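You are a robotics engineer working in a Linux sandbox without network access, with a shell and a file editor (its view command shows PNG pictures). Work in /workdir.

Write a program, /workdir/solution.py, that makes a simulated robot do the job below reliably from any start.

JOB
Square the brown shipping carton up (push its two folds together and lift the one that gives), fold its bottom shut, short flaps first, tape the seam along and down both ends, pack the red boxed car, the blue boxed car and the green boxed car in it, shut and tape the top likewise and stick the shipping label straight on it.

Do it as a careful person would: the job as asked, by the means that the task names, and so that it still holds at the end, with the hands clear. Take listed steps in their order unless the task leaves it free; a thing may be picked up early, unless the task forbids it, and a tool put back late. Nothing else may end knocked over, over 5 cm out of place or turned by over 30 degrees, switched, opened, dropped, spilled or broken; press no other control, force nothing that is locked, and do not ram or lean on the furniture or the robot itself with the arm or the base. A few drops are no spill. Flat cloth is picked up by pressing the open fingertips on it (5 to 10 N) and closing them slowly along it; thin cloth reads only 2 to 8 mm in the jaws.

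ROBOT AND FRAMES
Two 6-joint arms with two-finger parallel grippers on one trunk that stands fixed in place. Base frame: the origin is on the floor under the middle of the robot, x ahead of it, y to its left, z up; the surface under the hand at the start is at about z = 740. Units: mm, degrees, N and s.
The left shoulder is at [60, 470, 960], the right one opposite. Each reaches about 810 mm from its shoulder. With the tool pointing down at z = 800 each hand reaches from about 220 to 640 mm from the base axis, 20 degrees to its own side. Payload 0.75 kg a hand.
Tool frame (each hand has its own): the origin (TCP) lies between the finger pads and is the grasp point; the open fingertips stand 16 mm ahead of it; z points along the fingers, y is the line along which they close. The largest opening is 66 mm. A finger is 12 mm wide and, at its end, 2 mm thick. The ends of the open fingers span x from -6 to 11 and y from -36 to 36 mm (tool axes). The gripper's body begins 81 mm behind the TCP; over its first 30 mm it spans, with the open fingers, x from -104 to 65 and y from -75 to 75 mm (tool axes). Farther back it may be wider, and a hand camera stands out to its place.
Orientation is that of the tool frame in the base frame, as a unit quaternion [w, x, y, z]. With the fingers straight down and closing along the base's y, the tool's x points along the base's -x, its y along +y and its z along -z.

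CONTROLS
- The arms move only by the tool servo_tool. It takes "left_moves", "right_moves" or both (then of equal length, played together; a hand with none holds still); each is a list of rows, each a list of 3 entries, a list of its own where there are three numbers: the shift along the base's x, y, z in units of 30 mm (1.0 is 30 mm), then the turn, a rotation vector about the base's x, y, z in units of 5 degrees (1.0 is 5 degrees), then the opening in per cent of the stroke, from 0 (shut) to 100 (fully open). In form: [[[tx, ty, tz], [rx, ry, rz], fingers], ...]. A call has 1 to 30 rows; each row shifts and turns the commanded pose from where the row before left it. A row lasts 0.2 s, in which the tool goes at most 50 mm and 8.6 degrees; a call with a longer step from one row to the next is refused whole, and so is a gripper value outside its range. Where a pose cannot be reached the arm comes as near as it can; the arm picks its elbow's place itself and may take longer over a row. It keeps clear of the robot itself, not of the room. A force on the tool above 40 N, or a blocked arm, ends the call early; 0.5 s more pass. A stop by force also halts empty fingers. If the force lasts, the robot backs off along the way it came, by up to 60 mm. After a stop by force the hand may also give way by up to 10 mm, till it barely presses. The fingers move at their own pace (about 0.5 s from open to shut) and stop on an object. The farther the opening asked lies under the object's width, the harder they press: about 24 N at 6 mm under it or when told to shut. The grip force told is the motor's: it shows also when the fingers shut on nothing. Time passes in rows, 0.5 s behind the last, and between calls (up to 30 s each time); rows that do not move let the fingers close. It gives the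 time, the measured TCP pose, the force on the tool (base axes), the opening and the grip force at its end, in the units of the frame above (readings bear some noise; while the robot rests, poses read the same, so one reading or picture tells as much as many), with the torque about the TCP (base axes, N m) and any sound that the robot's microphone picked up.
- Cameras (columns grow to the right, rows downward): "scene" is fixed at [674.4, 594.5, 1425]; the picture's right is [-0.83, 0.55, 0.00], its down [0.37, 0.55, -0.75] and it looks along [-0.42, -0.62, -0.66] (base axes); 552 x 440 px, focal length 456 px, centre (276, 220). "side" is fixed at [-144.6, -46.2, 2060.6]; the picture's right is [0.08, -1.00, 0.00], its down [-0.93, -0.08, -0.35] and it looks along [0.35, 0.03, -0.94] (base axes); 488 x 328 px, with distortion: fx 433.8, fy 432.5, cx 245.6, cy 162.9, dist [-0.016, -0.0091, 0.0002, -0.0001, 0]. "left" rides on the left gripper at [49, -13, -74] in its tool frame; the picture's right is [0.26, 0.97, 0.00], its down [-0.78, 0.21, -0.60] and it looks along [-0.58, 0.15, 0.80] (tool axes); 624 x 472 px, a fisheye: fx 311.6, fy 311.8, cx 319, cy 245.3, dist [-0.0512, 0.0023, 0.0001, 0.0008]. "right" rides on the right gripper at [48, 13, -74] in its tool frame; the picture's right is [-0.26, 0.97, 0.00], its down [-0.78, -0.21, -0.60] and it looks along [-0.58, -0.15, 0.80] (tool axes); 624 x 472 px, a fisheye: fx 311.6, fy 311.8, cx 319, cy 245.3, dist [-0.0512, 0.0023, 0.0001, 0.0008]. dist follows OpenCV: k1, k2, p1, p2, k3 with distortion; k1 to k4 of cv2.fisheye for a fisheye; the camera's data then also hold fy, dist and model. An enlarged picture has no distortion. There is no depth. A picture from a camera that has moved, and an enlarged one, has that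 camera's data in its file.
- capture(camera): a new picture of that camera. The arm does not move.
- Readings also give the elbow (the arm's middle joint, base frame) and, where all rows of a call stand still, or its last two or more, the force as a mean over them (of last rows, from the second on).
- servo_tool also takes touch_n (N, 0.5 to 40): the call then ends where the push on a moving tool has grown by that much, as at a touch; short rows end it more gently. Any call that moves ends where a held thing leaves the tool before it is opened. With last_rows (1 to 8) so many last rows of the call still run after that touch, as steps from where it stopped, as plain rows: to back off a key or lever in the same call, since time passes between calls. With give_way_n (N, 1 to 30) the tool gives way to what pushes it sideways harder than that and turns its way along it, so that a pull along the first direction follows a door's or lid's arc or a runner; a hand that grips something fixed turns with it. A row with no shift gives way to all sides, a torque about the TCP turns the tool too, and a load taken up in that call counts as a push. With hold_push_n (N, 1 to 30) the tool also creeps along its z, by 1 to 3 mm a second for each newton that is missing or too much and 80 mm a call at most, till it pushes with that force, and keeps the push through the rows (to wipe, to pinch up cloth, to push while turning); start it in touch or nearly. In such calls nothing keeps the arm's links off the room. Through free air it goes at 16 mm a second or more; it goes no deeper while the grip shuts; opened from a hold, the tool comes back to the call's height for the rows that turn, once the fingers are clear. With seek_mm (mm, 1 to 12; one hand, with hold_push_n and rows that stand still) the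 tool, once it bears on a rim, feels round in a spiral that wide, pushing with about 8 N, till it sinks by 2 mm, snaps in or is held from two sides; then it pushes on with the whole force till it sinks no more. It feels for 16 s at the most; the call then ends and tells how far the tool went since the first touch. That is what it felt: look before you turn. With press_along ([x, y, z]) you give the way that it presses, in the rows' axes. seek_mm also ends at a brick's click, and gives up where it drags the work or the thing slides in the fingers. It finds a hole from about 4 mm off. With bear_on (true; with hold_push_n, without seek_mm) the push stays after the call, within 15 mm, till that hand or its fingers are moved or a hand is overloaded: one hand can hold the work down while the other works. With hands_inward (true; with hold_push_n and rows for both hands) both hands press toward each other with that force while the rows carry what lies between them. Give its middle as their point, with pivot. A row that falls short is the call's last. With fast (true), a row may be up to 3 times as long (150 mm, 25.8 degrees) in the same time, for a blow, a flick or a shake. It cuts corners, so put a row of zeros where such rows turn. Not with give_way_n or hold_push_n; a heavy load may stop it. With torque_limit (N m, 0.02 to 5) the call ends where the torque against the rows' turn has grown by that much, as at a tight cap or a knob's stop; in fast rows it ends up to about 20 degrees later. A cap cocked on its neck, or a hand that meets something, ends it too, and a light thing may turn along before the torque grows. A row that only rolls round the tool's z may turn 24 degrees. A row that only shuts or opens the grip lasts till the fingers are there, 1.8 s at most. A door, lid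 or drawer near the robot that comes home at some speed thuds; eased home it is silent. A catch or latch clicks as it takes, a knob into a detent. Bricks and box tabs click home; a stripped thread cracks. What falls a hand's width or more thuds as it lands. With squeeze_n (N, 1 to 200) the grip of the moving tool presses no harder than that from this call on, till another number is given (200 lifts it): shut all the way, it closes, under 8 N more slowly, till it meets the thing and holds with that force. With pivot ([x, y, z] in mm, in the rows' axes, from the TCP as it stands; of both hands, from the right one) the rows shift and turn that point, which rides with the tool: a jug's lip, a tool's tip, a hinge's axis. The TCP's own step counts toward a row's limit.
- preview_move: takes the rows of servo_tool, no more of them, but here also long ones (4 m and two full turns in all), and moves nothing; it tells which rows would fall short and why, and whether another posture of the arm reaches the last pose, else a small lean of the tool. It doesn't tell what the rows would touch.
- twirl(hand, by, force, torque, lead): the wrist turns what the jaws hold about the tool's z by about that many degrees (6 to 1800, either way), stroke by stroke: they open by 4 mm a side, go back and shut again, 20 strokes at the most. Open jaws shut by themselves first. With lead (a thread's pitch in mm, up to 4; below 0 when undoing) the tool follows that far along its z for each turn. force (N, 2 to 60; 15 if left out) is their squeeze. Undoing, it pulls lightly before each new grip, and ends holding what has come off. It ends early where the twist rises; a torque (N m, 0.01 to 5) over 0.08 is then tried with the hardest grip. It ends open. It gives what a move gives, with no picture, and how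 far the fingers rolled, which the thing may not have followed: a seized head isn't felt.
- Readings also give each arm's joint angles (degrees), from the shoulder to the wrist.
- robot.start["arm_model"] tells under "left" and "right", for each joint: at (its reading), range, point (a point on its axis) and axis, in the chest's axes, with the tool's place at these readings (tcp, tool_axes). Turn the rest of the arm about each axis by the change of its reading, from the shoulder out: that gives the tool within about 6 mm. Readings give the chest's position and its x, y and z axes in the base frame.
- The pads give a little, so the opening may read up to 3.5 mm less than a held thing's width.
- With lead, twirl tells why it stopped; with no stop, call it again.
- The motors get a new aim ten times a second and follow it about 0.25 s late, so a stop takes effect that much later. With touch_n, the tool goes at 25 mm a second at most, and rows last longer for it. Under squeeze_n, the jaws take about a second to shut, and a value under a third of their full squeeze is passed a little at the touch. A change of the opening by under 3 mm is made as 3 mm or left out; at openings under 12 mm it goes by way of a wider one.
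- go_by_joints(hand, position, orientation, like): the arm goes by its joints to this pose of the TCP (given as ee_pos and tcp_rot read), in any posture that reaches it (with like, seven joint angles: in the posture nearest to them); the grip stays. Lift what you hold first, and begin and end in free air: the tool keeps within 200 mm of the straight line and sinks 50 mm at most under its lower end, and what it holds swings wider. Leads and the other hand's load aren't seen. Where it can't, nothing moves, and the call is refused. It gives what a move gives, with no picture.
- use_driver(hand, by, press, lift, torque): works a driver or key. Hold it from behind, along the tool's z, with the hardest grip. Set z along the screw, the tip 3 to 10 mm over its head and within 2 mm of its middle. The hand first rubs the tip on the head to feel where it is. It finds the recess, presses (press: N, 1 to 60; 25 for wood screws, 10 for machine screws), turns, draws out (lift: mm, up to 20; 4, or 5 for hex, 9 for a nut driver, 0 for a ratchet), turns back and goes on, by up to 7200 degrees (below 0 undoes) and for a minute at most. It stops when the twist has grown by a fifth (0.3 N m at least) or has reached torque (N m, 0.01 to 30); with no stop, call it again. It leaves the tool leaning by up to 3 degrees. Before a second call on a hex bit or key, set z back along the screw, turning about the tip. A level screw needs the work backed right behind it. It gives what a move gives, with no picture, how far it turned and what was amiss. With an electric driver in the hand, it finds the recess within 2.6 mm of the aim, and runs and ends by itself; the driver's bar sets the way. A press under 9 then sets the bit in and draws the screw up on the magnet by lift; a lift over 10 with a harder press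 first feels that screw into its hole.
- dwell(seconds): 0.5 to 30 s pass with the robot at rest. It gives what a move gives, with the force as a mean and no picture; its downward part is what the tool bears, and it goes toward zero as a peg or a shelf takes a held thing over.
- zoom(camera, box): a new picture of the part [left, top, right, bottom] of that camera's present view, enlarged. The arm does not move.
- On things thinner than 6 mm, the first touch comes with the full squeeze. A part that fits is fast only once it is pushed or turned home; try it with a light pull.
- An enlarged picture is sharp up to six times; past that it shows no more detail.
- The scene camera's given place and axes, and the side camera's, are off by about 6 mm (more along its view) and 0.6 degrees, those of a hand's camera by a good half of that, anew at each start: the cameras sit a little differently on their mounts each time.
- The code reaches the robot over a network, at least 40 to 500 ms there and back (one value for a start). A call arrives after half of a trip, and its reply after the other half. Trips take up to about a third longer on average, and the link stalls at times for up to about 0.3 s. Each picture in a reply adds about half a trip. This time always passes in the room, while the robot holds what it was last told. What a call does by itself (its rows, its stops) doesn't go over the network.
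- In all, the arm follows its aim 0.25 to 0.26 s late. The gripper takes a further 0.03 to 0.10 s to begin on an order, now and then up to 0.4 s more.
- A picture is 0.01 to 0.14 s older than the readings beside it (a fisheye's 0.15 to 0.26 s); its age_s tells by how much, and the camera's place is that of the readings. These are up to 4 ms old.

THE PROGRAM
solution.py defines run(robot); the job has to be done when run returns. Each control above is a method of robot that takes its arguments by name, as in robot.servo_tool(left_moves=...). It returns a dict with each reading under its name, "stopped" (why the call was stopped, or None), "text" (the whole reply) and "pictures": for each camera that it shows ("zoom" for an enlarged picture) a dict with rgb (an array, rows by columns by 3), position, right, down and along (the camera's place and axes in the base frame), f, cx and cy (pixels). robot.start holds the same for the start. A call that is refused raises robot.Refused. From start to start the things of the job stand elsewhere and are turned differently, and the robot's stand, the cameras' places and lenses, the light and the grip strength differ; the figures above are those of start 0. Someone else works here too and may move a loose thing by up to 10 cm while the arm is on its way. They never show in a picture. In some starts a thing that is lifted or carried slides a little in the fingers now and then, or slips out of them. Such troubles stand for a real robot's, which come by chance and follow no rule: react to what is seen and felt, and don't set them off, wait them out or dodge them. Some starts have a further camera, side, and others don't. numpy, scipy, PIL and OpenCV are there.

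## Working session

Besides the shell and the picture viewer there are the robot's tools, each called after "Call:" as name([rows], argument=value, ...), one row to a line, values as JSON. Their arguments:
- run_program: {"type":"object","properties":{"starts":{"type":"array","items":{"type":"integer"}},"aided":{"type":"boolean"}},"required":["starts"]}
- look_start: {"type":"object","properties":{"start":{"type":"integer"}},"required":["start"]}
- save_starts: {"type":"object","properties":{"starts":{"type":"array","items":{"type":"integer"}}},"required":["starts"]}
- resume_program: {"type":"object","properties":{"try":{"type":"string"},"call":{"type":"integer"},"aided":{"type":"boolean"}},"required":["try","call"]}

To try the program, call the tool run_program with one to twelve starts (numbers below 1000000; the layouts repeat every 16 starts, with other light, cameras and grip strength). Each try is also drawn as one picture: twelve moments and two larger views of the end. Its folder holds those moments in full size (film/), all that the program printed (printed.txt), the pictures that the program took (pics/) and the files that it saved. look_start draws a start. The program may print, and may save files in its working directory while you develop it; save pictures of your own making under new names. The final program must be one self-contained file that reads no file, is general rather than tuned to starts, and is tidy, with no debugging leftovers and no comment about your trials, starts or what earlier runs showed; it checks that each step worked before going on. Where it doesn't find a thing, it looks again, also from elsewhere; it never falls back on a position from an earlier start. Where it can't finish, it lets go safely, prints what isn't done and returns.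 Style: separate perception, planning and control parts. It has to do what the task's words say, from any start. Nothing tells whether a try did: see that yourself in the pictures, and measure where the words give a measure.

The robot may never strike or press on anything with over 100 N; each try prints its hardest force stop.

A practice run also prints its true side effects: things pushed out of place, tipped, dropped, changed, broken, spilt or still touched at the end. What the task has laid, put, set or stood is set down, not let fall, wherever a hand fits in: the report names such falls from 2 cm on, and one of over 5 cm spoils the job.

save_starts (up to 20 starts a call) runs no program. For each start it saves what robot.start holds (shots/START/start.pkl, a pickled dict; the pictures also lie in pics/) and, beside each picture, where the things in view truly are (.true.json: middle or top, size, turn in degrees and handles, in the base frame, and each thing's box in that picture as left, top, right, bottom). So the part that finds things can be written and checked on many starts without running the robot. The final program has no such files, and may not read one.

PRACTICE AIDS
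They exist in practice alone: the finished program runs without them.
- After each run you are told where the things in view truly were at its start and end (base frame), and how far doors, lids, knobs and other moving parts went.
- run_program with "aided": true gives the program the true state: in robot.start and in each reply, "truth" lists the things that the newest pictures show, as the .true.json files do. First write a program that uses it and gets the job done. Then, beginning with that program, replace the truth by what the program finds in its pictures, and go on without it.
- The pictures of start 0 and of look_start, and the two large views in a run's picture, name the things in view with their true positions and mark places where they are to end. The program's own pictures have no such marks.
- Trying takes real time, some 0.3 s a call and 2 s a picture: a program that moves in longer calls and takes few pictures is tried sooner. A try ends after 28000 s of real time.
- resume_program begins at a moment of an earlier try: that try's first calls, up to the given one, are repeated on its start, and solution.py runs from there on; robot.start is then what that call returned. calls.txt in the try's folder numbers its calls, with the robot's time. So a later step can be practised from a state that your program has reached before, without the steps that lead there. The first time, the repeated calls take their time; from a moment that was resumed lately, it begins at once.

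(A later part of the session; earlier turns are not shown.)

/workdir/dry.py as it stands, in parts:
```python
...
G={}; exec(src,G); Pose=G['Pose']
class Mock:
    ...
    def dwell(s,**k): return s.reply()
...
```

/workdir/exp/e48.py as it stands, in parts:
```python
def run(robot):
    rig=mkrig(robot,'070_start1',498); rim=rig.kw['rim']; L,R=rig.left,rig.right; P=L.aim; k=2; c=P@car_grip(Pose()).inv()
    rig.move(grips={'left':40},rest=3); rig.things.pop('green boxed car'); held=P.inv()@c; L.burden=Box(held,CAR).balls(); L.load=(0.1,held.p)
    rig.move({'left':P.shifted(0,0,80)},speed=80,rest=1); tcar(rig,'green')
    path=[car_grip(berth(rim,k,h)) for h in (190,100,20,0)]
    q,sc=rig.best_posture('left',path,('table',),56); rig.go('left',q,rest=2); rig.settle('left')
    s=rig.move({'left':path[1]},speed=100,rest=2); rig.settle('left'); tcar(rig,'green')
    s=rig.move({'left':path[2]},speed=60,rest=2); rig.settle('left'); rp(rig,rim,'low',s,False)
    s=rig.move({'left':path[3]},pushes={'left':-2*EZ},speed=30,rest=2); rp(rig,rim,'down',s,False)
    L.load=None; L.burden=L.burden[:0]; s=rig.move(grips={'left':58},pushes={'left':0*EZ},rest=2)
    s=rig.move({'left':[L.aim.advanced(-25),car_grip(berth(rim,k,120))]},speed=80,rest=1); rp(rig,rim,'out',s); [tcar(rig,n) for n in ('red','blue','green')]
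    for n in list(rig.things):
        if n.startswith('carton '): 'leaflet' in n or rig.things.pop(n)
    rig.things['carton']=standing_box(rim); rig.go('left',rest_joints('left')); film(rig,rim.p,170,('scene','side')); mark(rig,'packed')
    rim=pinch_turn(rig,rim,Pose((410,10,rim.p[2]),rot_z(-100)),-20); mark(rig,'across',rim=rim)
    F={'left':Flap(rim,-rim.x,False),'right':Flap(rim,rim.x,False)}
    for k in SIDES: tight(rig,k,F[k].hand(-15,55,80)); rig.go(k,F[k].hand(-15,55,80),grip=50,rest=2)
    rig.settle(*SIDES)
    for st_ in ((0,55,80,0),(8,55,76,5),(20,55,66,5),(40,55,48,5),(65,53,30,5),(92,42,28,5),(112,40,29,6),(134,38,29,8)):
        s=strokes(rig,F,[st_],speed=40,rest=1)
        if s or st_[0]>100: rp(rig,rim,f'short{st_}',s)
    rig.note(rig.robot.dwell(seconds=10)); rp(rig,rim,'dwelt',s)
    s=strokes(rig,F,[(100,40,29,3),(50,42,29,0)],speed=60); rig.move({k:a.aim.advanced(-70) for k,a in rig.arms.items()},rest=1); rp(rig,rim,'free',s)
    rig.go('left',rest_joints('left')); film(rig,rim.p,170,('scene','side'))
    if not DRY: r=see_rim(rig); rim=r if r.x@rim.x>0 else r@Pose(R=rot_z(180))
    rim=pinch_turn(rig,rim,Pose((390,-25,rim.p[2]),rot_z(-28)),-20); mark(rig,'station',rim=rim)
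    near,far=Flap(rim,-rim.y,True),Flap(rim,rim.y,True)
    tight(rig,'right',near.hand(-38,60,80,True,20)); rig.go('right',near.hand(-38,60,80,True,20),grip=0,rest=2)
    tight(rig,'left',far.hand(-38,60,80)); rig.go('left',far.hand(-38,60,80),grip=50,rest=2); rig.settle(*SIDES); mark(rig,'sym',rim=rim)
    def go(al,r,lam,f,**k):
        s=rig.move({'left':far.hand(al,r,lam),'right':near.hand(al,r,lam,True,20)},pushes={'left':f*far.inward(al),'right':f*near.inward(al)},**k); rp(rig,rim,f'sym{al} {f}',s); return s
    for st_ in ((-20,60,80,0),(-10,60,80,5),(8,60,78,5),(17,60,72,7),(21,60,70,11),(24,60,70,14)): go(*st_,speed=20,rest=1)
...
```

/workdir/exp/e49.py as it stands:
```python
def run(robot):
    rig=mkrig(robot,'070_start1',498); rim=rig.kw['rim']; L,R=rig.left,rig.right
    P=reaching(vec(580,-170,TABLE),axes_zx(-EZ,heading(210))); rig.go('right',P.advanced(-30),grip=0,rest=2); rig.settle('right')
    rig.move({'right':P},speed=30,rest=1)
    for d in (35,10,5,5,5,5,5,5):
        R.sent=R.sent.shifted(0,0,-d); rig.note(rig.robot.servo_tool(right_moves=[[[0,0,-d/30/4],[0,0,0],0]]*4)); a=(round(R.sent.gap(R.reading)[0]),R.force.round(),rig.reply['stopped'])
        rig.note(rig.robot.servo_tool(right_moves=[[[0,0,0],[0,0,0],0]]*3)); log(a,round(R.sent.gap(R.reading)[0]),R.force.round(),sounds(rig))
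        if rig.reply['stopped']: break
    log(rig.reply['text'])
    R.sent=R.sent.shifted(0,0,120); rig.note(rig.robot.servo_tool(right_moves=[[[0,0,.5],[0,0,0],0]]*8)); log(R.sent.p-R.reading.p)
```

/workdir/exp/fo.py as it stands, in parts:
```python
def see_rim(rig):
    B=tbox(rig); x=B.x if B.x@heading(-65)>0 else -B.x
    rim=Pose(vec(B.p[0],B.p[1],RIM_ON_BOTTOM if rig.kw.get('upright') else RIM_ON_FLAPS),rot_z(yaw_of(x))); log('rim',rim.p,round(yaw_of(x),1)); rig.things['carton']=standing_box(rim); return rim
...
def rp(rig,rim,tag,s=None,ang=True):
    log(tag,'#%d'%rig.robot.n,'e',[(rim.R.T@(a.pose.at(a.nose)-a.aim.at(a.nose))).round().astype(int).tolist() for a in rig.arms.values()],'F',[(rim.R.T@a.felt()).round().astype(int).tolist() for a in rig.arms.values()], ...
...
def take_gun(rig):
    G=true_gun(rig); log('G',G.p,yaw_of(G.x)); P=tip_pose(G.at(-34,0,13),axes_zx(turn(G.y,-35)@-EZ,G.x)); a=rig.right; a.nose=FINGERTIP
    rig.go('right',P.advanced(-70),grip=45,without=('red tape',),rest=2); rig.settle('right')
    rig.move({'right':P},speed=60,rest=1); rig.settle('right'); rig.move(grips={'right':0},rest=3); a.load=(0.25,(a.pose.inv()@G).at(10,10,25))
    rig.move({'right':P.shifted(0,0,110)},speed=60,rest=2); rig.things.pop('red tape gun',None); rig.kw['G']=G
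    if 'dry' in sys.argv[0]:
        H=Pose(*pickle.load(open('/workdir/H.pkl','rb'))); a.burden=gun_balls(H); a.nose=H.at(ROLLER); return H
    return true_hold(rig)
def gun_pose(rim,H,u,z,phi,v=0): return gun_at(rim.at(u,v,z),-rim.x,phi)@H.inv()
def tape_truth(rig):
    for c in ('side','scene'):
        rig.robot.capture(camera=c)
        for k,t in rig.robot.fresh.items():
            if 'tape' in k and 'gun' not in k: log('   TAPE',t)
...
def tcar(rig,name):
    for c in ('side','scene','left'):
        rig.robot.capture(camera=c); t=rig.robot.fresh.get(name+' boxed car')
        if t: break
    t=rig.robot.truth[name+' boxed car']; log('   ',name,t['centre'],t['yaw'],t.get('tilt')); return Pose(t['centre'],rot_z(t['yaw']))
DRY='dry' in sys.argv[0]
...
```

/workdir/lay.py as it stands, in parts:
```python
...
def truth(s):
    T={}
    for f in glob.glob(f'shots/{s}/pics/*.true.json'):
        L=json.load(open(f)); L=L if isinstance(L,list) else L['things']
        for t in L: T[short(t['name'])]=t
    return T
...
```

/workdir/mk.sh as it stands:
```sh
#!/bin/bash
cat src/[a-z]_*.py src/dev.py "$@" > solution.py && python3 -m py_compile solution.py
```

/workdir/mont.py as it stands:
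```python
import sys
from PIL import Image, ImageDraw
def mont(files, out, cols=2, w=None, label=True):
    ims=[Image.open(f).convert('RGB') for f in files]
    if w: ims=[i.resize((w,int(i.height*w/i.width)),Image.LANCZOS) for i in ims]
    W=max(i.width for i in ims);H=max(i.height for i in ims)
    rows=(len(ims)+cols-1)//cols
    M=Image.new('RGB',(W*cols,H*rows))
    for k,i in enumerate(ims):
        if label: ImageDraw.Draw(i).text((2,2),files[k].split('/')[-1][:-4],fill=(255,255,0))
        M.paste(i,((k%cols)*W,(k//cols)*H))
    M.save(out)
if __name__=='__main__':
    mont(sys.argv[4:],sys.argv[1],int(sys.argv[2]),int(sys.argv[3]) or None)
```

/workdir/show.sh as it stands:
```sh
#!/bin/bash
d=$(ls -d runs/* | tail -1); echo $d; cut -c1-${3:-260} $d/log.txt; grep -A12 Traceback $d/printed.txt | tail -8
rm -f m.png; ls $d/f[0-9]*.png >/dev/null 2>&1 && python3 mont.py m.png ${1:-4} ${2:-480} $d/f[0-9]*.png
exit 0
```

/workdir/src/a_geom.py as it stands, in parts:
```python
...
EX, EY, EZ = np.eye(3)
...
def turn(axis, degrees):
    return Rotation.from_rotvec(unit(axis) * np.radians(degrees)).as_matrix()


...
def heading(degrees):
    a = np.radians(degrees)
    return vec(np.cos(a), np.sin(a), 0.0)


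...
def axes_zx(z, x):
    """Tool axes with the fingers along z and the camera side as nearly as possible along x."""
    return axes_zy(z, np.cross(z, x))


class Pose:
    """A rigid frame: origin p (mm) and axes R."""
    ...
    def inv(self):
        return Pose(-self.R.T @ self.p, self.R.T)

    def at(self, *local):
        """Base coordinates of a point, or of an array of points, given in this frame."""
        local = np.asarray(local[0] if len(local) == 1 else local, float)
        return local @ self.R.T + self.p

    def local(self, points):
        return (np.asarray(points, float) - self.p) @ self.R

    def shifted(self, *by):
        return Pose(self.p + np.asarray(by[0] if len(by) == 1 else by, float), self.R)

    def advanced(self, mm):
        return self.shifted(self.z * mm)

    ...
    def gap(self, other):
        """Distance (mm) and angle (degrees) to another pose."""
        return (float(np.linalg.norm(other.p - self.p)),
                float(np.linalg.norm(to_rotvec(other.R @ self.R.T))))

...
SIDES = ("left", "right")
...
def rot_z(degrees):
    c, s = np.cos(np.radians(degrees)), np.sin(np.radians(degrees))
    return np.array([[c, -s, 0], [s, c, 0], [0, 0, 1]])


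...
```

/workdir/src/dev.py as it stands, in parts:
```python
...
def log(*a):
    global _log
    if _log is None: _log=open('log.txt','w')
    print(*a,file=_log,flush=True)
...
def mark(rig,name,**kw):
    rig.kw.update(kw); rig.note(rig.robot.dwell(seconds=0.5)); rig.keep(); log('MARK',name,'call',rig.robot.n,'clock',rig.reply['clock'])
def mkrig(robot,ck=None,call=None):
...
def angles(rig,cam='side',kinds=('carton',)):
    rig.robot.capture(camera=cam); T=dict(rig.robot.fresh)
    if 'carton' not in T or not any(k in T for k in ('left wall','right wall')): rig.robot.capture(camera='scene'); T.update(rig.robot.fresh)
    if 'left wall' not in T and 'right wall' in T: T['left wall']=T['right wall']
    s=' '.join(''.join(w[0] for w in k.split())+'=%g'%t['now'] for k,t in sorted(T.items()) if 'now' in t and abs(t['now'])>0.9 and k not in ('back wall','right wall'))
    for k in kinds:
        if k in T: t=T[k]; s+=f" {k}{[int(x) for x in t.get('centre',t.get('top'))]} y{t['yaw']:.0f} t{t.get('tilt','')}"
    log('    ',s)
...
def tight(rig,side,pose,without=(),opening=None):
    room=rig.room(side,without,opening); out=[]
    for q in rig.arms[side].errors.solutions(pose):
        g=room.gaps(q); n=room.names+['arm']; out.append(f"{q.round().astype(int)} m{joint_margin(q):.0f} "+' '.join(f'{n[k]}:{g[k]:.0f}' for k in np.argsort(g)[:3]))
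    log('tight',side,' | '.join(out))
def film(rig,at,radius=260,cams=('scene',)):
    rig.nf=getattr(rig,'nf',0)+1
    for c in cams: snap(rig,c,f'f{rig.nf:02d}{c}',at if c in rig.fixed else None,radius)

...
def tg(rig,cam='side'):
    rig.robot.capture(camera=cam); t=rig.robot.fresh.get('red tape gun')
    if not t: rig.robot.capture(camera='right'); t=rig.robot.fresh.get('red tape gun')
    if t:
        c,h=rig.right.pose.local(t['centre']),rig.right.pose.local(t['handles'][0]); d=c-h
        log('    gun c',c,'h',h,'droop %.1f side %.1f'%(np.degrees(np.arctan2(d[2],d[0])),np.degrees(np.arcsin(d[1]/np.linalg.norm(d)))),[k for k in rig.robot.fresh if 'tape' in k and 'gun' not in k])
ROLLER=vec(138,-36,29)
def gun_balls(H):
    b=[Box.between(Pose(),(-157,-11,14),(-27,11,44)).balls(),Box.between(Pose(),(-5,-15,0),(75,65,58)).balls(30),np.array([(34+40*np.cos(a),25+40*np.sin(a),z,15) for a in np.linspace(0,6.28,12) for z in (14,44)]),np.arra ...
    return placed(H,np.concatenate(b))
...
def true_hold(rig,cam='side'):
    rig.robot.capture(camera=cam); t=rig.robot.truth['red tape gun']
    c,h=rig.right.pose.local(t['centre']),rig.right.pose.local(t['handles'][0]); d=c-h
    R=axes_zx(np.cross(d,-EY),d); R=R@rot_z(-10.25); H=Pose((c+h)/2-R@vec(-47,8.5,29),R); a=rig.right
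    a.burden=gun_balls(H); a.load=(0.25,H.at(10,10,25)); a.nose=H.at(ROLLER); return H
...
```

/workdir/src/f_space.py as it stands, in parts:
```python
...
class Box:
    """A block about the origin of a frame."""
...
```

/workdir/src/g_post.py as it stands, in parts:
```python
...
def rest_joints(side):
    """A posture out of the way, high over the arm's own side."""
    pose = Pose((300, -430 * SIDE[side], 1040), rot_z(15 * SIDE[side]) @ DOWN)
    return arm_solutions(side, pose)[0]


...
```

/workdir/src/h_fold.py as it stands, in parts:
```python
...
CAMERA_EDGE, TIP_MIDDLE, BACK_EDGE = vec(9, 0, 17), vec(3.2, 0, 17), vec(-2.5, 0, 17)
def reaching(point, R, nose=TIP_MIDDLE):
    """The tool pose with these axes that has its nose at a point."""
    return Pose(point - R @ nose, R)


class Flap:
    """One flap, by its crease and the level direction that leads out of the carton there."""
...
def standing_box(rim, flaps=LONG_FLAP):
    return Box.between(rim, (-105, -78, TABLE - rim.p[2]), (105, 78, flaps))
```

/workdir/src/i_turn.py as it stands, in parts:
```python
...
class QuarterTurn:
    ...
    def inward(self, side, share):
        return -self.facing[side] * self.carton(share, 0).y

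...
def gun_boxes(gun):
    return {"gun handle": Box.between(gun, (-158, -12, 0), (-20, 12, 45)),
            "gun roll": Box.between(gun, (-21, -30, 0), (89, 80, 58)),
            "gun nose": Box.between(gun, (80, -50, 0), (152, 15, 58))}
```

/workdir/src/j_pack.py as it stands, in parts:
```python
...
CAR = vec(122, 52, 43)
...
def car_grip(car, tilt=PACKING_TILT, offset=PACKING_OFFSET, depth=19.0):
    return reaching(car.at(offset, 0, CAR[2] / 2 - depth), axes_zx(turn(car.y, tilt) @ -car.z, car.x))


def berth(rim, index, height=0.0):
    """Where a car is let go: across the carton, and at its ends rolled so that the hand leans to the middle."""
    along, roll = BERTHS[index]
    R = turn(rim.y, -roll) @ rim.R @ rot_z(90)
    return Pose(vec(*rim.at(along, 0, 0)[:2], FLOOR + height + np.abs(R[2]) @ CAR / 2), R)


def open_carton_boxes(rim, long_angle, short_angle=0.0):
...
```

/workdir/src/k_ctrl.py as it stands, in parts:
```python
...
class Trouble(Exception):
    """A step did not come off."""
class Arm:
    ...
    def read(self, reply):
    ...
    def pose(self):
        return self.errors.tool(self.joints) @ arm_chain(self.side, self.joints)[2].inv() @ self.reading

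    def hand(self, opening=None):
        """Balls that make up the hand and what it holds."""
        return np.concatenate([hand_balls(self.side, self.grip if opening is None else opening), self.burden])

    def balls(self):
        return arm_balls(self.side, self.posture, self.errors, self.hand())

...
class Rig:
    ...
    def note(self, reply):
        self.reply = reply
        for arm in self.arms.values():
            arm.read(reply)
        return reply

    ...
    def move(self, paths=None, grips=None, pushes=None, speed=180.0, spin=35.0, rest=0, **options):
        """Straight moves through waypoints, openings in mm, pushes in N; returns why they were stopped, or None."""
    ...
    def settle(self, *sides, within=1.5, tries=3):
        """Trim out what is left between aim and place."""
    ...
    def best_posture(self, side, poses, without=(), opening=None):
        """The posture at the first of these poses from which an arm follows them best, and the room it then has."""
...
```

```bash
cd /workdir && ./show.sh 3 520 300
```

```text
runs/072_start1
  File "solution.py", line 1378, in run
    P=reaching(vec(580,-170,TABLE),axes_zx(-EZ,heading(210))); rig.go('right',P.advanced(-30),grip=0,rest=2); rig.settle('right')
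                                                               ~~~~~~^^^^^^^^^^^^^^^^^^^^^^^^^^^^^^^^^^^^^^^
  File "solution.py", line 1186, in go
    def go(s,*a,**k): s.keep(); return Rig.go(s,*a,**k)
                                       ~~~~~~^^^^^^^^^^
  File "solution.py", line 1018, in go
    raise Trouble(f"the {side} arm finds no way")cut: runs/072_start1/log.txt: No such file or directory
```

```bash
cd /workdir && sed -i 's/vec(580,-170,TABLE),axes_zx(-EZ,heading(210))/vec(500,-210,TABLE),axes_zx(-EZ,heading(210))/' exp/e49.py; ./mk.sh exp/sq.py exp/fo.py exp/e49.py; python3 dry.py | tail -3
```

```text
  WARN t=28 right [32. 48. 75. -3. 55. -5.] table 1
  WARN t=30 right [32. 48. 75. -3. 55. -5.] table 1
dry ok 30 s
```

Call:
resume_program(try="070_start1", call=498)

```text
start 1: the program ran to its end; ended at 753 s after 22 calls; force stops 2, the hardest at 49 N; side effects: none; picture: runs/073_start1/film.png
truly, at the start (base frame, mm): brown shipping carton middle [495.0, 66.0, 742.0], turned -103.0 degrees; red boxed car middle [405.0, 366.0, 761.0], turned -53.0 degrees; brown shipping carton inside top [449.0, 76.0, 816.0], turned -103.0 degrees; blue boxed car middle [659.0, 246.0, 761.0], turned -18.0 degrees; green boxed car middle [543.0, 375.0, 761.0], turned -80.0 degrees; shipping label middle [643.0, -376.0, 815.0], turned -59.0 degrees; brown shipping carton left bottom flap middle [417.0, 112.0, 748.0], turned to 0.0 degrees (shut 90.0, open 0.0); brown shipping carton back bottom flap middle [375.0, -56.0, 751.0], turned to 0.0 degrees (shut 90.0, open 0.0); brown shipping carton front bottom flap middle [407.0, 86.0, 742.0], turned to 0.0 degrees (shut 90.0, open 0.0); brown shipping carton left wall middle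 [501.0, 93.0, 748.0], turned to 2.0 degrees (shut 90.0, open 0.0); brown shipping carton back wall middle [463.0, -75.0, 751.0], turned to 178.0 degrees (shut 90.0, open 0.0); brown shipping carton left top flap middle [585.0, 74.0, 748.0], turned to 0.0 degrees (shut 90.0, open 0.0); brown shipping carton front top flap middle [583.0, 46.0, 742.0], turned to 0.0 degrees (shut 90.0, open 0.0); brown shipping carton back top flap middle [551.0, -95.0, 751.0], turned to 0.0 degrees (shut 90.0, open 0.0)
truly, at the end (base frame, mm): brown shipping carton middle [423.0, -60.0, 795.0], turned -168.0 degrees; red boxed car middle [466.0, 29.0, 769.0], turned 96.0 degrees; brown shipping carton inside top [407.0, 12.0, 748.0], turned -168.0 degrees; blue boxed car middle [352.0, 2.0, 769.0], turned -74.0 degrees; green boxed car middle [543.0, 376.0, 761.0], turned -79.0 degrees; shipping label middle [643.0, -376.0, 815.0], turned -59.0 degrees; brown shipping carton front top flap middle [425.0, -73.0, 883.0], turned to -20.2 degrees (shut 90.0, open 0.0); red tape gun middle [403.0, -349.0, 769.0], turned -69.0 degrees; brown shipping carton front bottom flap middle [415.0, -24.0, 742.0], turned to 90.1 degrees (shut 90.0, open 0.0); label feeder middle [666.0, -362.0, 777.0], turned -59.0 degrees; brown shipping carton left top flap middle [506.0, 34.0, 881.0], turned to 0.0 degrees (shut 90.0, open 0.0); brown shipping carton left wall middle [506.0, 34.0, 795.0], turned to 89.7 degrees (shut 90.0, open 0.0); brown shipping carton left bottom flap middle [470.0, 26.0, 745.0], turned to 89.7 degrees (shut 90.0, open 0.0); brown shipping carton right top flap middle [308.0, -10.0, 881.0], turned to 1.3 degrees (shut 90.0, open 0.0); brown shipping carton right bottom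 flap middle [343.0, -2.0, 745.0], turned to 89.7 degrees (shut 90.0, open 0.0); brown shipping carton right wall middle [307.0, -10.0, 795.0], turned to 89.7 degrees (shut 90.0, open 0.0)
truly, parts that move: brown shipping carton left bottom flap turns from 90 (shut) to 0 (open) degrees: 0 at the start, 0 to 89.7 on the way, 89.7 at the end; brown shipping carton back bottom flap turns from 90 (shut) to 0 (open) degrees: 0 at the start, 0 to 90 on the way, 90 at the end; brown shipping carton front bottom flap turns from 90 (shut) to 0 (open) degrees: 0 at the start, 0 to 90.1 on the way, 90.1 at the end; brown shipping carton left wall turns from 90 (shut) to 0 (open) degrees: 2 at the start, 2 to 89.7 on the way, 89.7 at the end; brown shipping carton back wall turns from 90 (shut) to 0 (open) degrees: 178 at the start, 90.3 to 178 on the way, 90.3 at the end; brown shipping carton left top flap turns from 90 (shut) to 0 (open) degrees: 0 at the start, 0 to 0 on the way, 0 at the end; brown shipping carton front top flap turns from 90 (shut) to 0 (open) degrees: 0 at the start, -20.2 to 0 on the way, -20.2 at the end; brown shipping carton back top flap turns from 90 (shut) to 0 (open) degrees: 0 at the start, -20.9 to 0 on the way, -20.9 at the end
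```

```bash
cd /workdir && ./show.sh 3 520 300
```

```text
runs/073_start1
(34, array([4., 2., 4.]), 'stopped in row 4 (right hand): the force on the tool passed its limit at 49 N (the readings are from after the stop); the commanded pose is now the measured one') 34 [3. 2. 2.] ['stops so far: 1, the hardest at 49 N']
(43, array([-4., -2., 17.]), None) 43 [-5. -3. 17.] ['stops so far: 1, the hardest at 49 N']
(48, array([-9., -6., 23.]), None) 48 [-10.  -6.  23.] ['stops so far: 1, the hardest at 49 N']
(53, array([-16., -10.,  29.]), None) 53 [-17. -10.  29.] ['stops so far: 1, the hardest at 49 N']
(59, array([-4., -2.,  3.]), 'stopped in row 4 (right hand): the force on the tool passed its limit at 43 N (the readings are from after the stop); the commanded pose is now the measured one') 59 [-4. -2.  2.] ['stops so far: 2, the hardest at 49 N']
(64, array([-3., -2.,  6.]), None) 64 [-4. -2.  6.] ['stops so far: 2, the hardest at 49 N']
(68, array([-9., -6., 14.]), None) 68 [-9. -6. 14.] ['stops so far: 2, the hardest at 49 N']
(73, array([-12.,  -8.,  21.]), None) 73 [-13.  -8.  22.] ['stops so far: 2, the hardest at 49 N']
clock: 750.4
left_ee_pos: [545.0, 341.4, 771.7]
left_tcp_rot: [0.172, 0.608, 0.761, -0.148]
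left_ft_force: [0.2, 1.2, 0.1]
left_mean force: [-0.6, -0.12, 0.25]
left_moment: [0.06, -0.01, 0.05]
left_opening: 66.0
left_finger_force: 0.1
left_joint angles: [5.1, 41.3, 0.0, 89.3, 35.1, 47.5, -95.9]
left_elbow: [302.0, 448.1, 1146.0]
right_ee_pos: [509.1, -202.7, 755.3]
right_tcp_rot: [0.027, -0.327, 0.945, -0.02]
right_ft_force: [-13.0, -8.6, 22.5]
right_mean force: [-13.03, -7.72, 21.82]
right_moment: [-0.18, 0.41, -0.02]
right_opening: 0.0
right_finger_force: 0.1
right_joint angles: [31.9, 47.7, 0.0, 75.2, -3.6, 54.6, -4.3]
right_elbow: [283.0, -332.1, 1118.1]
right joints allow a turn about the tool's z of: [180.0, -170.0]
chest position: [-0.6, 0.1, 960.0]
chest axes: [[1.0, 0.0, 0.0006], [0.0, 1.0, 0.0], [-0.0006, 0.0, 1.0]]
stops so far: 2, the hardest at 49 N
[  1.7   2.7 -46.1]
```

```bash
cd /workdir && python3 - <<'EOF'
s=open('exp/e48.py').read()
a=s.index("    for n in list(rig.things):")
new='''def run(robot):
    rig=mkrig(robot,'067_start1',382); rim=rig.kw['rim']; L,R=rig.left,rig.right; L.nose=R.nose=TIP_MIDDLE
    rig.things.pop('carton'); rig.things.update(open_carton_boxes(rim,-20))
    rig.go('right',rest_joints('right'))
    for k,name in enumerate(('red','blue','green')):
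      for attempt in range(3):
        C=tcar(rig,name); key=name+' boxed car'; best=(None,-99,None); rig.things[key]=Box(C,CAR)
        for flip in (0,180):
            c=C@Pose(R=rot_z(flip)); P=car_grip(c); q,sc=rig.best_posture('left',[P.advanced(-60),P,P.shifted(0,0,80)],(key,'table'),66)
            if sc>best[1]: best=(q,sc,c)
        q,sc,c=best; P=car_grip(c)
        rig.go('left',q,grip=66,rest=2); rig.settle('left',within=1)
        s=rig.move({'left':P},speed=60,rest=1); rig.settle('left'); rig.move(grips={'left':40},rest=3)
        rig.things.pop(key); held=P.inv()@c; L.burden=Box(held,CAR).balls(); L.load=(0.06,held.p)
        rig.move({'left':P.shifted(0,0,80)},speed=80,rest=1); tcar(rig,name)
        if DRY or rig.robot.truth[key]['tilt']<6: break
        film(rig,c.p,120,('left',)); rig.move({'left':P.shifted(0,0,1)},speed=30,rest=2); tcar(rig,name); L.load=None; L.burden=L.burden[:0]; rig.move(grips={'left':66},rest=2); rig.move({'left':P.advanced(-60)})
      path=[car_grip(berth(rim,k,h)) for h in (190,70,0 if k<2 else 9)]
      q,sc=rig.best_posture('left',path,('table',),56); rig.go('left',q,rest=2); rig.settle('left')
      s=rig.move({'left':path[1]},speed=100,rest=2); rig.settle('left'); rp(rig,rim,'over',s,False); tcar(rig,name)
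      s=rig.move({'left':path[2]},speed=50,rest=2); rp(rig,rim,'down',s,False)
      L.load=None; L.burden=L.burden[:0]; s=rig.move(grips={'left':66 if k<2 else 57},rest=2)
      s=rig.move({'left':[L.aim.advanced(-25),car_grip(berth(rim,k,120))]},speed=80,rest=1); rp(rig,rim,'out',s); log('    at',rim.local(tcar(rig,name).p))
'''
open('exp/e50.py','w').write(new+s[a:])
EOF
./mk.sh exp/sq.py exp/fo.py exp/e50.py; python3 dry.py | tail -8
```

```text
  WARN t=62 left [  5.  41.  88.  35.  49. -96.] green boxed car -7
plan turn [  40.1   28.6   72.8   15.9   68.1 -163.4] 19.142777832302382 0 1
tight left [ 19  39 101  87  77  45] m31 carton:13 table:67 arm:133 | [  19   39  101  -93  -78 -135] m27 carton:13 table:67 arm:133
tight right [ 29  27 126 117  61  18] m43 carton:13 gun handle:26 table:70 | [  29   27  126  -63  -67 -162] m13 carton:13 gun handle:26 table:70
plan turn [ 69.7  20.3  90.5 -22.   40.8 -10.4] 27.8056319490433 24 1
tight right [  29   22  137  118   65 -167] m8 carton:30 gun handle:69 robot:93 | [ 29  22 137 -62 -70  13] m35 carton:30 gun handle:69 robot:93
tight left [23 53 70 77 88 60] m17 carton:37 table:64 robot:161 | [  23   53   70 -103  -89 -120] m16 carton:37 table:64 robot:161
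dry ok 170 s
```

Call:
resume_program(try="067_start1", call=382, aided=true)

```text
start 1: the program ran to its end; ended at 832 s after 155 calls; force stops 0; side effects: ship carton back top is still touched; ship carton front top is still touched; picture: runs/074_start1/film.png
truly, at the start (base frame, mm): brown shipping carton middle [495.0, 66.0, 742.0], turned -103.0 degrees; red boxed car middle [405.0, 366.0, 761.0], turned -53.0 degrees; brown shipping carton inside top [449.0, 76.0, 816.0], turned -103.0 degrees; blue boxed car middle [659.0, 246.0, 761.0], turned -18.0 degrees; green boxed car middle [543.0, 375.0, 761.0], turned -80.0 degrees; shipping label middle [643.0, -376.0, 815.0], turned -59.0 degrees; brown shipping carton left bottom flap middle [417.0, 112.0, 748.0], turned to 0.0 degrees (shut 90.0, open 0.0); brown shipping carton back bottom flap middle [375.0, -56.0, 751.0], turned to 0.0 degrees (shut 90.0, open 0.0); brown shipping carton front bottom flap middle [407.0, 86.0, 742.0], turned to 0.0 degrees (shut 90.0, open 0.0); brown shipping carton left wall middle [501.0, 93.0, 748.0], turned to 2.0 degrees (shut 90.0, open 0.0); brown shipping carton back wall middle [463.0, -75.0, 751.0], turned to 178.0 degrees (shut 90.0, open 0.0); brown shipping carton left top flap middle [585.0, 74.0, 748.0], turned to 0.0 degrees (shut 90.0, open 0.0); brown shipping carton front top flap middle [583.0, 46.0, 742.0], turned to 0.0 degrees (shut 90.0, open 0.0); brown shipping carton back top flap middle [551.0, -95.0, 751.0], turned to 0.0 degrees (shut 90.0, open 0.0)
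truly, at the end (base frame, mm): brown shipping carton middle [355.0, -88.0, 795.0], turned 151.0 degrees; red boxed car middle [452.0, -55.0, 769.0], turned 57.0 degrees; brown shipping carton inside top [391.0, -23.0, 748.0], turned 151.0 degrees; green boxed car middle [393.0, -22.0, 765.0], turned -118.0 degrees; shipping label middle [643.0, -376.0, 815.0], turned -59.0 degrees; brown shipping carton back top flap middle [417.0, 24.0, 878.0], turned to 34.7 degrees (shut 90.0, open 0.0); brown shipping carton front top flap middle [364.0, -71.0, 879.0], turned to 31.6 degrees (shut 90.0, open 0.0); brown shipping carton left top flap middle [448.0, -55.0, 847.0], turned to 85.0 degrees (shut 90.0, open 0.0); brown shipping carton back wall middle [427.0, 42.0, 795.0], turned to 90.1 degrees (shut 90.0, open 0.0); brown shipping carton right top flap middle [334.0, 9.0, 847.0], turned to 85.2 degrees (shut 90.0, open 0.0); brown shipping carton right wall middle [302.0, 27.0, 795.0], turned to 89.9 degrees (shut 90.0, open 0.0); brown shipping carton left bottom flap middle [448.0, -55.0, 745.0], turned to 89.7 degrees (shut 90.0, open 0.0); red tape gun middle [403.0, -349.0, 769.0], turned -69.0 degrees; label feeder middle [666.0, -362.0, 777.0], turned -59.0 degrees; carton leaflet middle [868.0, 84.0, 873.0], turned -91.0 degrees
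truly, parts that move: brown shipping carton left bottom flap turns from 90 (shut) to 0 (open) degrees: 0 at the start, 0 to 89.8 on the way, 89.7 at the end; brown shipping carton back bottom flap turns from 90 (shut) to 0 (open) degrees: 0 at the start, 0 to 90 on the way, 90 at the end; brown shipping carton front bottom flap turns from 90 (shut) to 0 (open) degrees: 0 at the start, 0 to 90.1 on the way, 90 at the end; brown shipping carton left wall turns from 90 (shut) to 0 (open) degrees: 2 at the start, 2 to 89.9 on the way, 89.9 at the end; brown shipping carton back wall turns from 90 (shut) to 0 (open) degrees: 178 at the start, 90.1 to 178 on the way, 90.1 at the end; brown shipping carton left top flap turns from 90 (shut) to 0 (open) degrees: 0 at the start, 0 to 132.1 on the way, 85 at the end; brown shipping carton front top flap turns from 90 (shut) to 0 (open) degrees: 0 at the start, -20.2 to 31.6 on the way, 31.6 at the end; brown shipping carton back top flap turns from 90 (shut) to 0 (open) degrees: 0 at the start, -20.9 to 34.7 on the way, 34.7 at the end
```

```bash
cd /workdir && ./show.sh 3 520 200 | grep -v "^tight" | sed 's/bbf=[0-9.]* //;s/fbf=[0-9.]* //;s/[lr]bf=[0-9.]* //g;s/lw=[0-9.]* //'
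```

```text
runs/074_start1
    red [405.0, 366.0, 761.0] -53.0 0
    red [404.0, 365.0, 841.0] -54.0 1
over #402 e [[-1, 1, -2], [-1, 0, 0]] F [[-1, 2, 3], [1, 0, 0]] ft [12, 1] gap 327  
    red [467.0, 27.0, 847.0] 101.0 31
down #404 e [[1, 0, 0], [-2, 0, 0]] F [[3, -6, -13], [1, 0, 0]] ft [4, 1] gap 358  
out #406 e [[-1, 1, -3], [-2, 0, 0]] F [[-4, 7, 12], [1, 0, 0]] ft [6, 1] gap 309  
     btf=-20.9 ftf=-20.2 rtf=1.3 carton[423, -61, 795] y-168 t90
    red [473.0, 29.0, 769.0] 99.0 0
    at [ 67.8   2.3 -79.5]
    blue [659.0, 246.0, 761.0] -18.0 0
    blue [659.0, 246.0, 838.0] -18.0 0
over #420 e [[1, 0, 0], [-2, 0, 0]] F [[-1, 3, 2], [2, 0, 0]] ft [4, 0] gap 345  
    blue [351.0, 3.0, 849.0] -76.0 31
down #422 e [[1, 2, 1], [-2, 0, 0]] F [[0, 0, -1], [2, 0, 0]] ft [11, 0] gap 375  
out #424 e [[-2, -1, -1], [-2, -1, 0]] F [[0, 2, 2], [2, 0, 0]] ft [5, 1] gap 328  
     btf=-20.9 ftf=-20.2 rtf=1.3 carton[423, -61, 795] y-168 t90
    blue [344.0, 3.0, 769.0] -77.0 0
    at [-63.8   3.6 -79.5]
    green [543.0, 375.0, 761.0] -80.0 0
    green [544.0, 376.0, 839.0] -78.0 0
over #443 e [[-1, 0, -1], [-2, -1, 0]] F [[0, 1, -2], [1, 0, 0]] ft [9, 0] gap 331  
    green [408.0, 12.0, 840.0] -77.0 0
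down #445 e [[-1, 1, 0], [-2, -1, 0]] F [[-1, 3, 4], [1, 1, 0]] ft [3, 0] gap 358  
out #447 e [[-1, 1, -3], [-2, -1, 0]] F [[-2, 6, 0], [1, 1, 0]] ft [7, 0] gap 315  
     btf=-20.9 ftf=-20.2 rtf=1.3 carton[423, -61, 795] y-168 t90
    green [407.0, 14.0, 765.0] -76.0 0
    at [  0.1   1.3 -83.5]
MARK packed call 453 clock 688.6
plan turn [  40.1   28.6   72.8   15.9   68.1 -163.4] 19.142777832302382 0 1
pinch #457 e [[1, -2, 0], [1, 1, -1]] F [[-3, 1, 0], [-2, -1, 2]] ft [5, 4] gap 417  
     btf=-20.9 ftf=-19.4 rtf=1.3 carton[422, -60, 795] y-168 t90
turned #460 e [[1, 1, 0], [-1, -2, -1]] F [[0, -2, 0], [6, -1, 2]] ft [3, 16] gap 230  
     btf=-20.9 ftf=-19.3 rtf=1.3 carton[337, 31, 796] y81 t90
let go #466 e [[1, 1, 0], [0, 1, -1]] F [[0, -2, 0], [0, 0, 0]] ft [2, 5] gap 213  
     btf=-20.8 ftf=-19.1 rtf=1.3 carton[338, 29, 795] y81 t90
rim [411.5  17.7 848.5] -99.0
MARK across call 470 clock 714.7
short(112, 40, 29, 6) #480 e [[1, -1, -1], [0, 0, -1]] F [[-6, -3, 2], [6, -2, 7]] ft [8, 8] gap 110  
     btf=-20.8 ftf=-19.1 ltf=116.2 rtf=118.7 carton[338, 29, 795] y81 t90
short(134, 38, 29, 8) #482 e [[4, 0, 4], [-4, -1, 3]] F [[-5, 3, -6], [9, -1, -4]] ft [16, 16] gap 129  
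     btf=-20.8 ftf=-19.1 ltf=132.1 rtf=132.4 carton[338, 29, 795] y81 t90
dwelt #484 e [[4, -1, 4], [-4, -1, 3]] F [[-6, 2, -5], [9, -1, -4]] ft [15, 14] gap 129  
     btf=-20.8 ftf=-19 ltf=132 rtf=132.3 carton[338, 29, 795] y81 t90
free #488 e [[-2, 0, 0], [-1, 0, 0]] F [[0, -1, 1], [4, -2, 6]] ft [6, 12] gap 187  
     btf=-20.8 ftf=-19 ltf=79.2 rtf=79.5 carton[338, 29, 795] y81 t90
rim [411.5  17.7 848.5] -99.0
plan turn [ 69.6  21.3  89.  -21.1  41.  -12.1] 27.810782165926643 24 1
pinch #501 e [[0, 0, 1], [1, 0, 1]] F [[0, 3, -4], [1, 0, 0]] ft [3, 8] gap 269  
     btf=-20.8 ftf=-18.7 ltf=79.2 rtf=79.5 carton[340, 30, 795] y81 t90
turned #503 e [[-1, 0, 1], [-1, 1, 0]] F [[3, 1, -3], [0, -3, 5]] ft [2, 8] gap 449  
     btf=-20.8 ftf=-19.5 ltf=79.2 rtf=79.4 carton[359, -90, 795] y151 t90
let go #506 e [[-1, 0, 1], [-1, 0, -3]] F [[3, 1, -3], [-1, -6, 5]] ft [1, 6] gap 463  
     btf=-20.8 ftf=-19.5 ltf=79.2 rtf=79.4 carton[359, -90, 795] y151 t90
rim [394.7 -24.7 848.5] -29.0
MARK station call 510 clock 781.7
MARK sym call 514 clock 792.4
sym-20 0 #515 e [[0, -1, -2], [-1, -1, -1]] F [[0, 0, 0], [0, 4, -2]] ft [18, 7] gap 195  
     btf=-20.8 ftf=-18.3 ltf=79.2 rtf=79.4 carton[359, -90, 795] y151 t90
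sym-10 5 #517 e [[-2, -7, 0], [-1, 1, 2]] F [[-2, -2, 0], [1, 3, 0]] ft [15, 9] gap 174  
     btf=-6.6 ftf=-6.4 ltf=79.2 rtf=79.4 carton[359, -90, 795] y152 t90
sym8 5 #519 e [[-1, -5, -1], [0, 2, 1]] F [[-2, -3, -1], [0, 3, -4]] ft [8, 8] gap 134  
     btf=9.9 ftf=12.1 ltf=79.2 rtf=79.4 carton[359, -90, 795] y152 t90
sym17 7 #521 e [[1, 2, -1], [1, 0, 0]] F [[-1, -7, -2], [0, 16, -9]] ft [15, 9] gap 114  
     btf=16.1 ftf=16.3 ltf=79.5 rtf=79.6 carton[360, -88, 795] y151 t90
sym21 11 #523 e [[3, 8, -1], [4, -2, -1]] F [[-3, -11, -4], [-1, 13, -6]] ft [13, 15] gap 106  
     btf=17.1 ftf=17.3 ltf=79.9 rtf=79.9 carton[363, -87, 795] y152 t90
sym24 14 #525 e [[3, 11, -1], [4, -2, -1]] F [[1, -17, -7], [-1, 17, -8]] ft [16, 28] gap 101  
     btf=18.2 ftf=18.5 ltf=80.4 rtf=80.4 carton[364, -86, 795] y152 t90
dwell #527 e [[1, 4, -3], [0, 2, 1]] F [[-1, -13, -5], [0, 7, -5]] ft [15, 18] gap 101  
     btf=24.1 ftf=23.9 ltf=82.7 rtf=82.8 carton[363, -86, 795] y152 t90
dwell #529 e [[-2, -4, -5], [-4, 3, -1]] F [[-3, -10, -3], [1, 2, -1]] ft [11, 10] gap 101  
     btf=29.9 ftf=29.6 ltf=84.2 rtf=84.2 carton[356, -87, 795] y151 t90
dwell #531 e [[-3, -7, -6], [-5, 3, -2]] F [[-3, -9, -2], [1, 1, 0]] ft [9, 9] gap 101  
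     btf=32.5 ftf=31.2 ltf=84.7 rtf=84.8 carton[355, -88, 795] y151 t90
dwell #533 e [[-3, -9, -7], [-5, 4, -2]] F [[-4, -8, -1], [1, 0, 0]] ft [8, 7] gap 101  
     btf=34.3 ftf=31.6 ltf=84.9 rtf=85.1 carton[355, -88, 795] y151 t90
MARK jam call 537 clock 831.7
```

View /workdir/m.png

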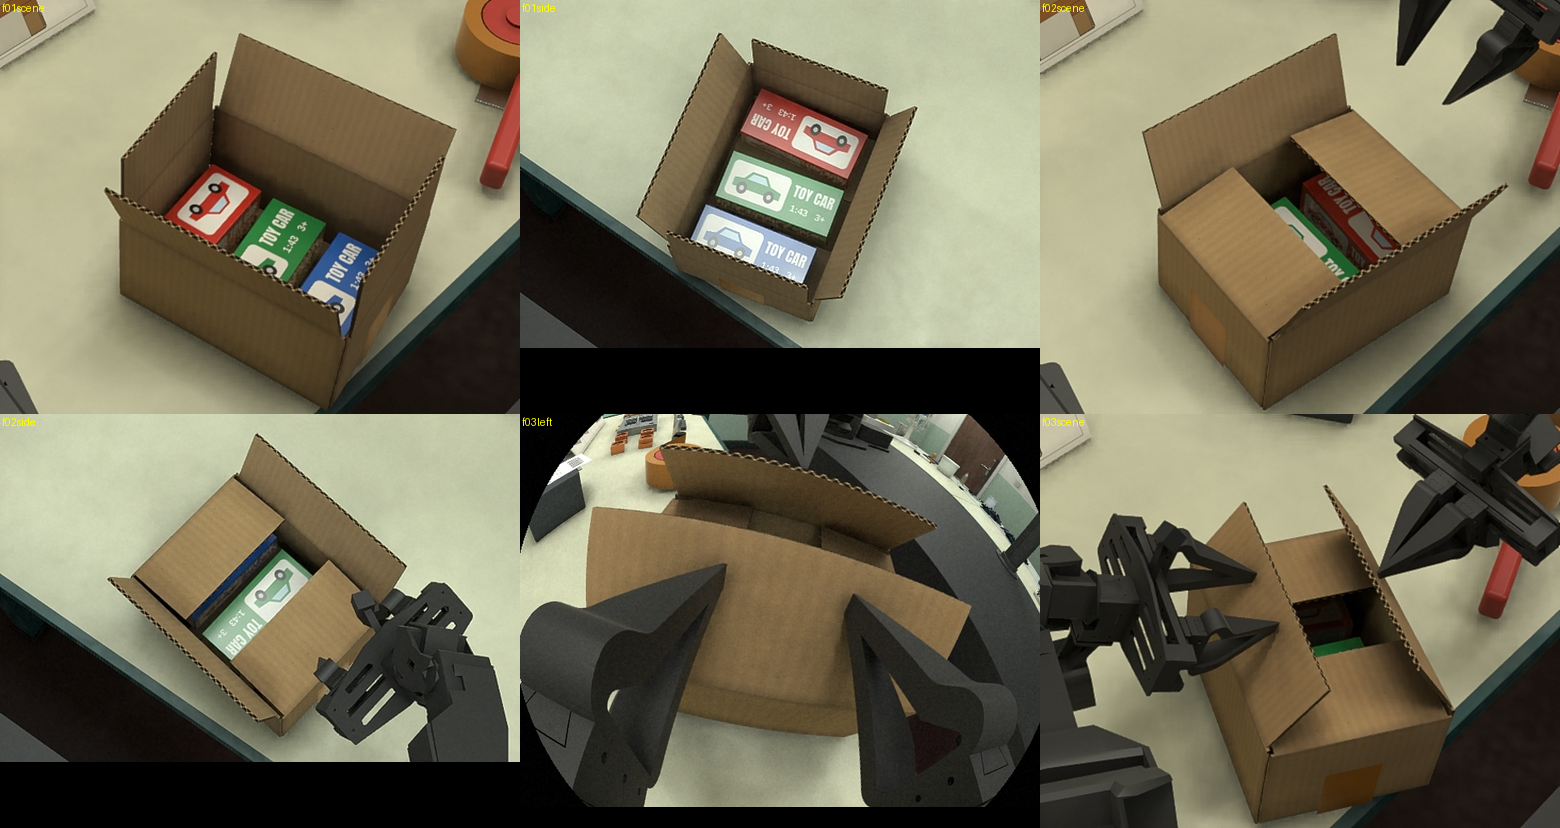

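```bash
cd /workdir && cat > exp/e51.py <<'EOF'
def run(robot):
    rig=mkrig(robot,'074_start1',537); rim=rig.kw['rim']; X=rim.x; L,R=rig.left,rig.right
    near,far=Flap(rim,-rim.y,True),Flap(rim,rim.y,True)
    def go(al,r,lam,f,**k):
        s=rig.move({'left':far.hand(al,r,lam),'right':near.hand(al,r,lam,True,20)},pushes={'left':f*far.inward(al),'right':f*near.inward(al)},**k); al>80 and rp(rig,rim,f'sym{al} {f}',s); return s
    for a in ((35,60,58,8),(50,58,52,7),(70,55,50,7),(90,50,50,8)): go(*a,speed=30,rest=1)
    rig.note(rig.robot.dwell(seconds=8))
    rig.move({'left':[far.hand(50,55,50),far.hand(25,70,50).advanced(-30)],'right':[near.hand(50,55,50,True,20),near.hand(25,70,50,True,20).advanced(-30)]},pushes={k:0*EZ for k in SIDES},speed=60,rest=1); rp(rig,rim,'rel')
    if not DRY: rim=see_rim(rig); X=rim.x
    rig.things['carton']=standing_box(rim,46)
    for n in list(rig.things):
        if n.startswith('gun'): rig.things.pop(n)
    H=take_gun(rig)
    hold=lambda z,u=-55: reaching(rim.at(u,0,z),axes_zx(turn(rim.y,-18)@-EZ,-rim.x))
    tight(rig,'left',hold(60)); rig.go('left',hold(60),grip=54,rest=2); rig.settle('left')
    s=rig.move({'left':hold(3)},pushes={'left':-19*EZ},speed=30,rest=2); rp(rig,rim,'hold',s); rig.things['carton']=standing_box(rim,3)
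    T=lambda u,z,phi: gun_pose(rim,H,u,z,phi)
    tight(rig,'right',T(140,-45,95)); rig.go('right',T(140,-45,95),rest=2,pace=.7); H=true_hold(rig) if not DRY else H; log(H.p,H.R.round(2))
    rig.move({'right':T(135,-45,97)},rest=2); rig.settle('right'); mark(rig,'gun',H=H,rim=rim); film(rig,rim.at(110,0,0),130,('right','left','scene','side'))
    def mv(tag,path,push,left=None,speed=25,**k):
        s=rig.move({'right':path},pushes={'right':push,**({} if left is None else {'left':left})},speed=speed,spin=15,rest=1,**k); rp(rig,rim,tag,s,False)
        if DRY: tight(rig,'right',R.aim,('carton',))
        if s or R.pose.gap(R.aim)[0]>30: raise Trouble(s)
    mv('near',T(130,-42,99),0*X)
    mv('touch',T(116.3,-42,99),-7*X,-22*EZ+2*X)
    mv('up',T(116.3,-25,96),-7*X+2*EZ)
    mv('up',T(116.3,-4,93),-7*X+2*EZ)
    mv('ease',T(116.3,-1,92),-2.5*X+2*EZ,-19*EZ)
    off=rim.local(R.pose.at(R.nose))[0]-116.3; log('off',off)
    g=H.at(-34,0,29); G=Pose(g,H.R); H=G@Pose((0,0,0),rot_z(-np.degrees(off/172)))@G.inv()@H; R.nose=H.at(ROLLER); R.burden=gun_balls(H); rig.kw['H']=H
    mv('same',T(116.3,0,90),-2.5*X+2*EZ)
    mv('edge',[T(115,10,88),T(110,18,86)],-2*X+2*EZ)
    mv('over',[T(93,18,84)],-2*X+1*EZ)
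    mv('on',[T(93,14.4,82)],-1.5*X-9*EZ); mark(rig,'on'); film(rig,rim.at(100,0,0),100,('left',))
    mv('top',T(45,14.4,78),-2*X-10*EZ); angles(rig)
    rig.move(pushes={'right':-10*EZ-.5*X})
    s=rig.move({'left':L.aim.advanced(-60)},pushes={'left':0*EZ},rest=1); rp(rig,rim,'left off',s); mark(rig,'top')
    lean=turn(rim.R@heading(120+90),22)@EZ
    hold=lambda z: reaching(rim.at(50,55,z),axes_zx(-lean,-rim.y))
    tight(rig,'left',hold(60)); rig.go('left',hold(60).shifted(rim.y*50),grip=0,rest=2)
    mv('mid',T(-20,14.4,56),-2*X-10*EZ); angles(rig)
    rig.move({'left':hold(30)},rest=1); rig.settle('left'); s=rig.move({'left':hold(3)},pushes={'left':-16*EZ},speed=30,rest=1); rp(rig,rim,'hold2',s); mark(rig,'hold2')
    mv('end',T(-96,14.4,42),-2*X-9*EZ); angles(rig)
    mv('off',[T(-110,12,40),T(-122,2,38),T(-124,-8,37)],-1*X-2*EZ,-20*EZ)
    mv('wall',T(-116.3,-8,37),7*X-2*EZ,-22*EZ-2*X); mark(rig,'wall')
    mv('down',T(-116.3,-36,37),7*X-2*EZ); tg(rig)
    film(rig,rim.at(-100,0,0),130,('scene',)); mark(rig,'down')
    mv('ease',T(-121,-36,40),0*X,-19*EZ); mv('away',[T(-150,-10,45),T(-175,50,50)],0*X,speed=50); angles(rig); tape_truth(rig)
    rig.move({'left':L.aim.advanced(-60)},pushes={'left':0*EZ}); rig.go('left',rest_joints('left')); H=true_hold(rig) if not DRY else H
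    P=rig.kw['G']@H.inv(); rig.go('right',P.shifted(0,0,60),rest=2,pace=.7); rig.settle('right'); rig.move({'right':P},pushes={'right':-3*EZ},speed=30,rest=2)
    R.load=None; R.burden=R.burden[:0]; R.nose=TIP_MIDDLE; rig.move(grips={'right':45},pushes={'right':0*EZ},rest=2); rig.move({'right':R.aim.advanced(-70)}); rig.things.update(gun_boxes(rig.kw['G']))
    rig.go('right',rest_joints('right')); angles(rig); film(rig,rim.p,170,('scene','side')); mark(rig,'taped')
EOF
./mk.sh exp/sq.py exp/fo.py exp/e51.py; python3 dry.py | cut -c1-90
```

```text
tight left [ 63  31  73 -13  61  41] m39 carton:10 arm:109 robot:156 | [  63   31   73  16
tight right [ 29  35  59  23  57 -44] m35 carton:22 table:52 arm:129 | [  29   35   59 -15
tight right [ 28  37  56  26  61 -44] m33 table:54 leaflet:135 arm:137 | [  28   37   56 -
tight right [ 29  35  59  26  59 -44] m35 table:54 arm:125 leaflet:147 | [  29   35   59 -
tight right [ 31  32  60  22  59 -42] m38 table:71 arm:123 leaflet:152 | [  31   32   60 -
tight right [ 33  30  59  18  59 -39] m40 table:92 arm:119 leaflet:156 | [  33   30   59 -
tight right [ 33  29  60  17  59 -38] m41 table:95 arm:116 leaflet:158 | [  33   29   60 -
tight right [ 35  28  61  15  57 -38] m42 table:96 arm:112 leaflet:161 | [  35   28   61 -
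tight right [ 38  25  63  10  56 -34] m45 arm:95 table:114 leaflet:174 | [  38   25   63 -
tight right [ 41  22  67   6  54 -31] m48 arm:74 table:114 leaflet:193 | [  41   22   67 -
tight right [ 43  21  69   3  51 -29] m49 arm:71 table:111 leaflet:196 | [  43   21   69 -
tight right [ 52  17  76  -7  48 -18] m53 arm:17 table:110 robot:240 | [ 52  17  76 173 -5
tight left [ 44  48  44  14  72 104] m22 arm:-3 carton:47 table:159 | [  44   48   44 -166
tight right [ 77  19  80 -48  54  15] m51 arm:53 table:110 robot:184 | [  77   19   80  13
tight right [ 93  33  68 -61  71  23] m37 arm:67 table:110 robot:113 | [  93   33   68  11
tight right [ 98  42  61 -65  76  26] m28 robot:72 table:87 arm:91 | [  98   42   61  115 
tight right [ 97  41  63 -65  75  26] m29 robot:75 arm:84 table:87 | [  97   41   63  115 
tight right [ 97  42  66 -66  73  30] m28 robot:54 table:59 arm:84 | [  97   42   66  114 
tight right [ 96  40  67 -64  71  30] m30 robot:56 table:59 arm:83 | [  96   40   67  116 
tight right [ 97  39  45 -53  81  15] m31 robot:67 arm:105 table:145 | [  97   39   45  12
  WARN t=106 right [ 53.  43. 106. -49.  71. -34.] table -2
  WARN t=107 right [ 53.  43. 106. -49.  71. -34.] table 1
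dry ok 113 s
```

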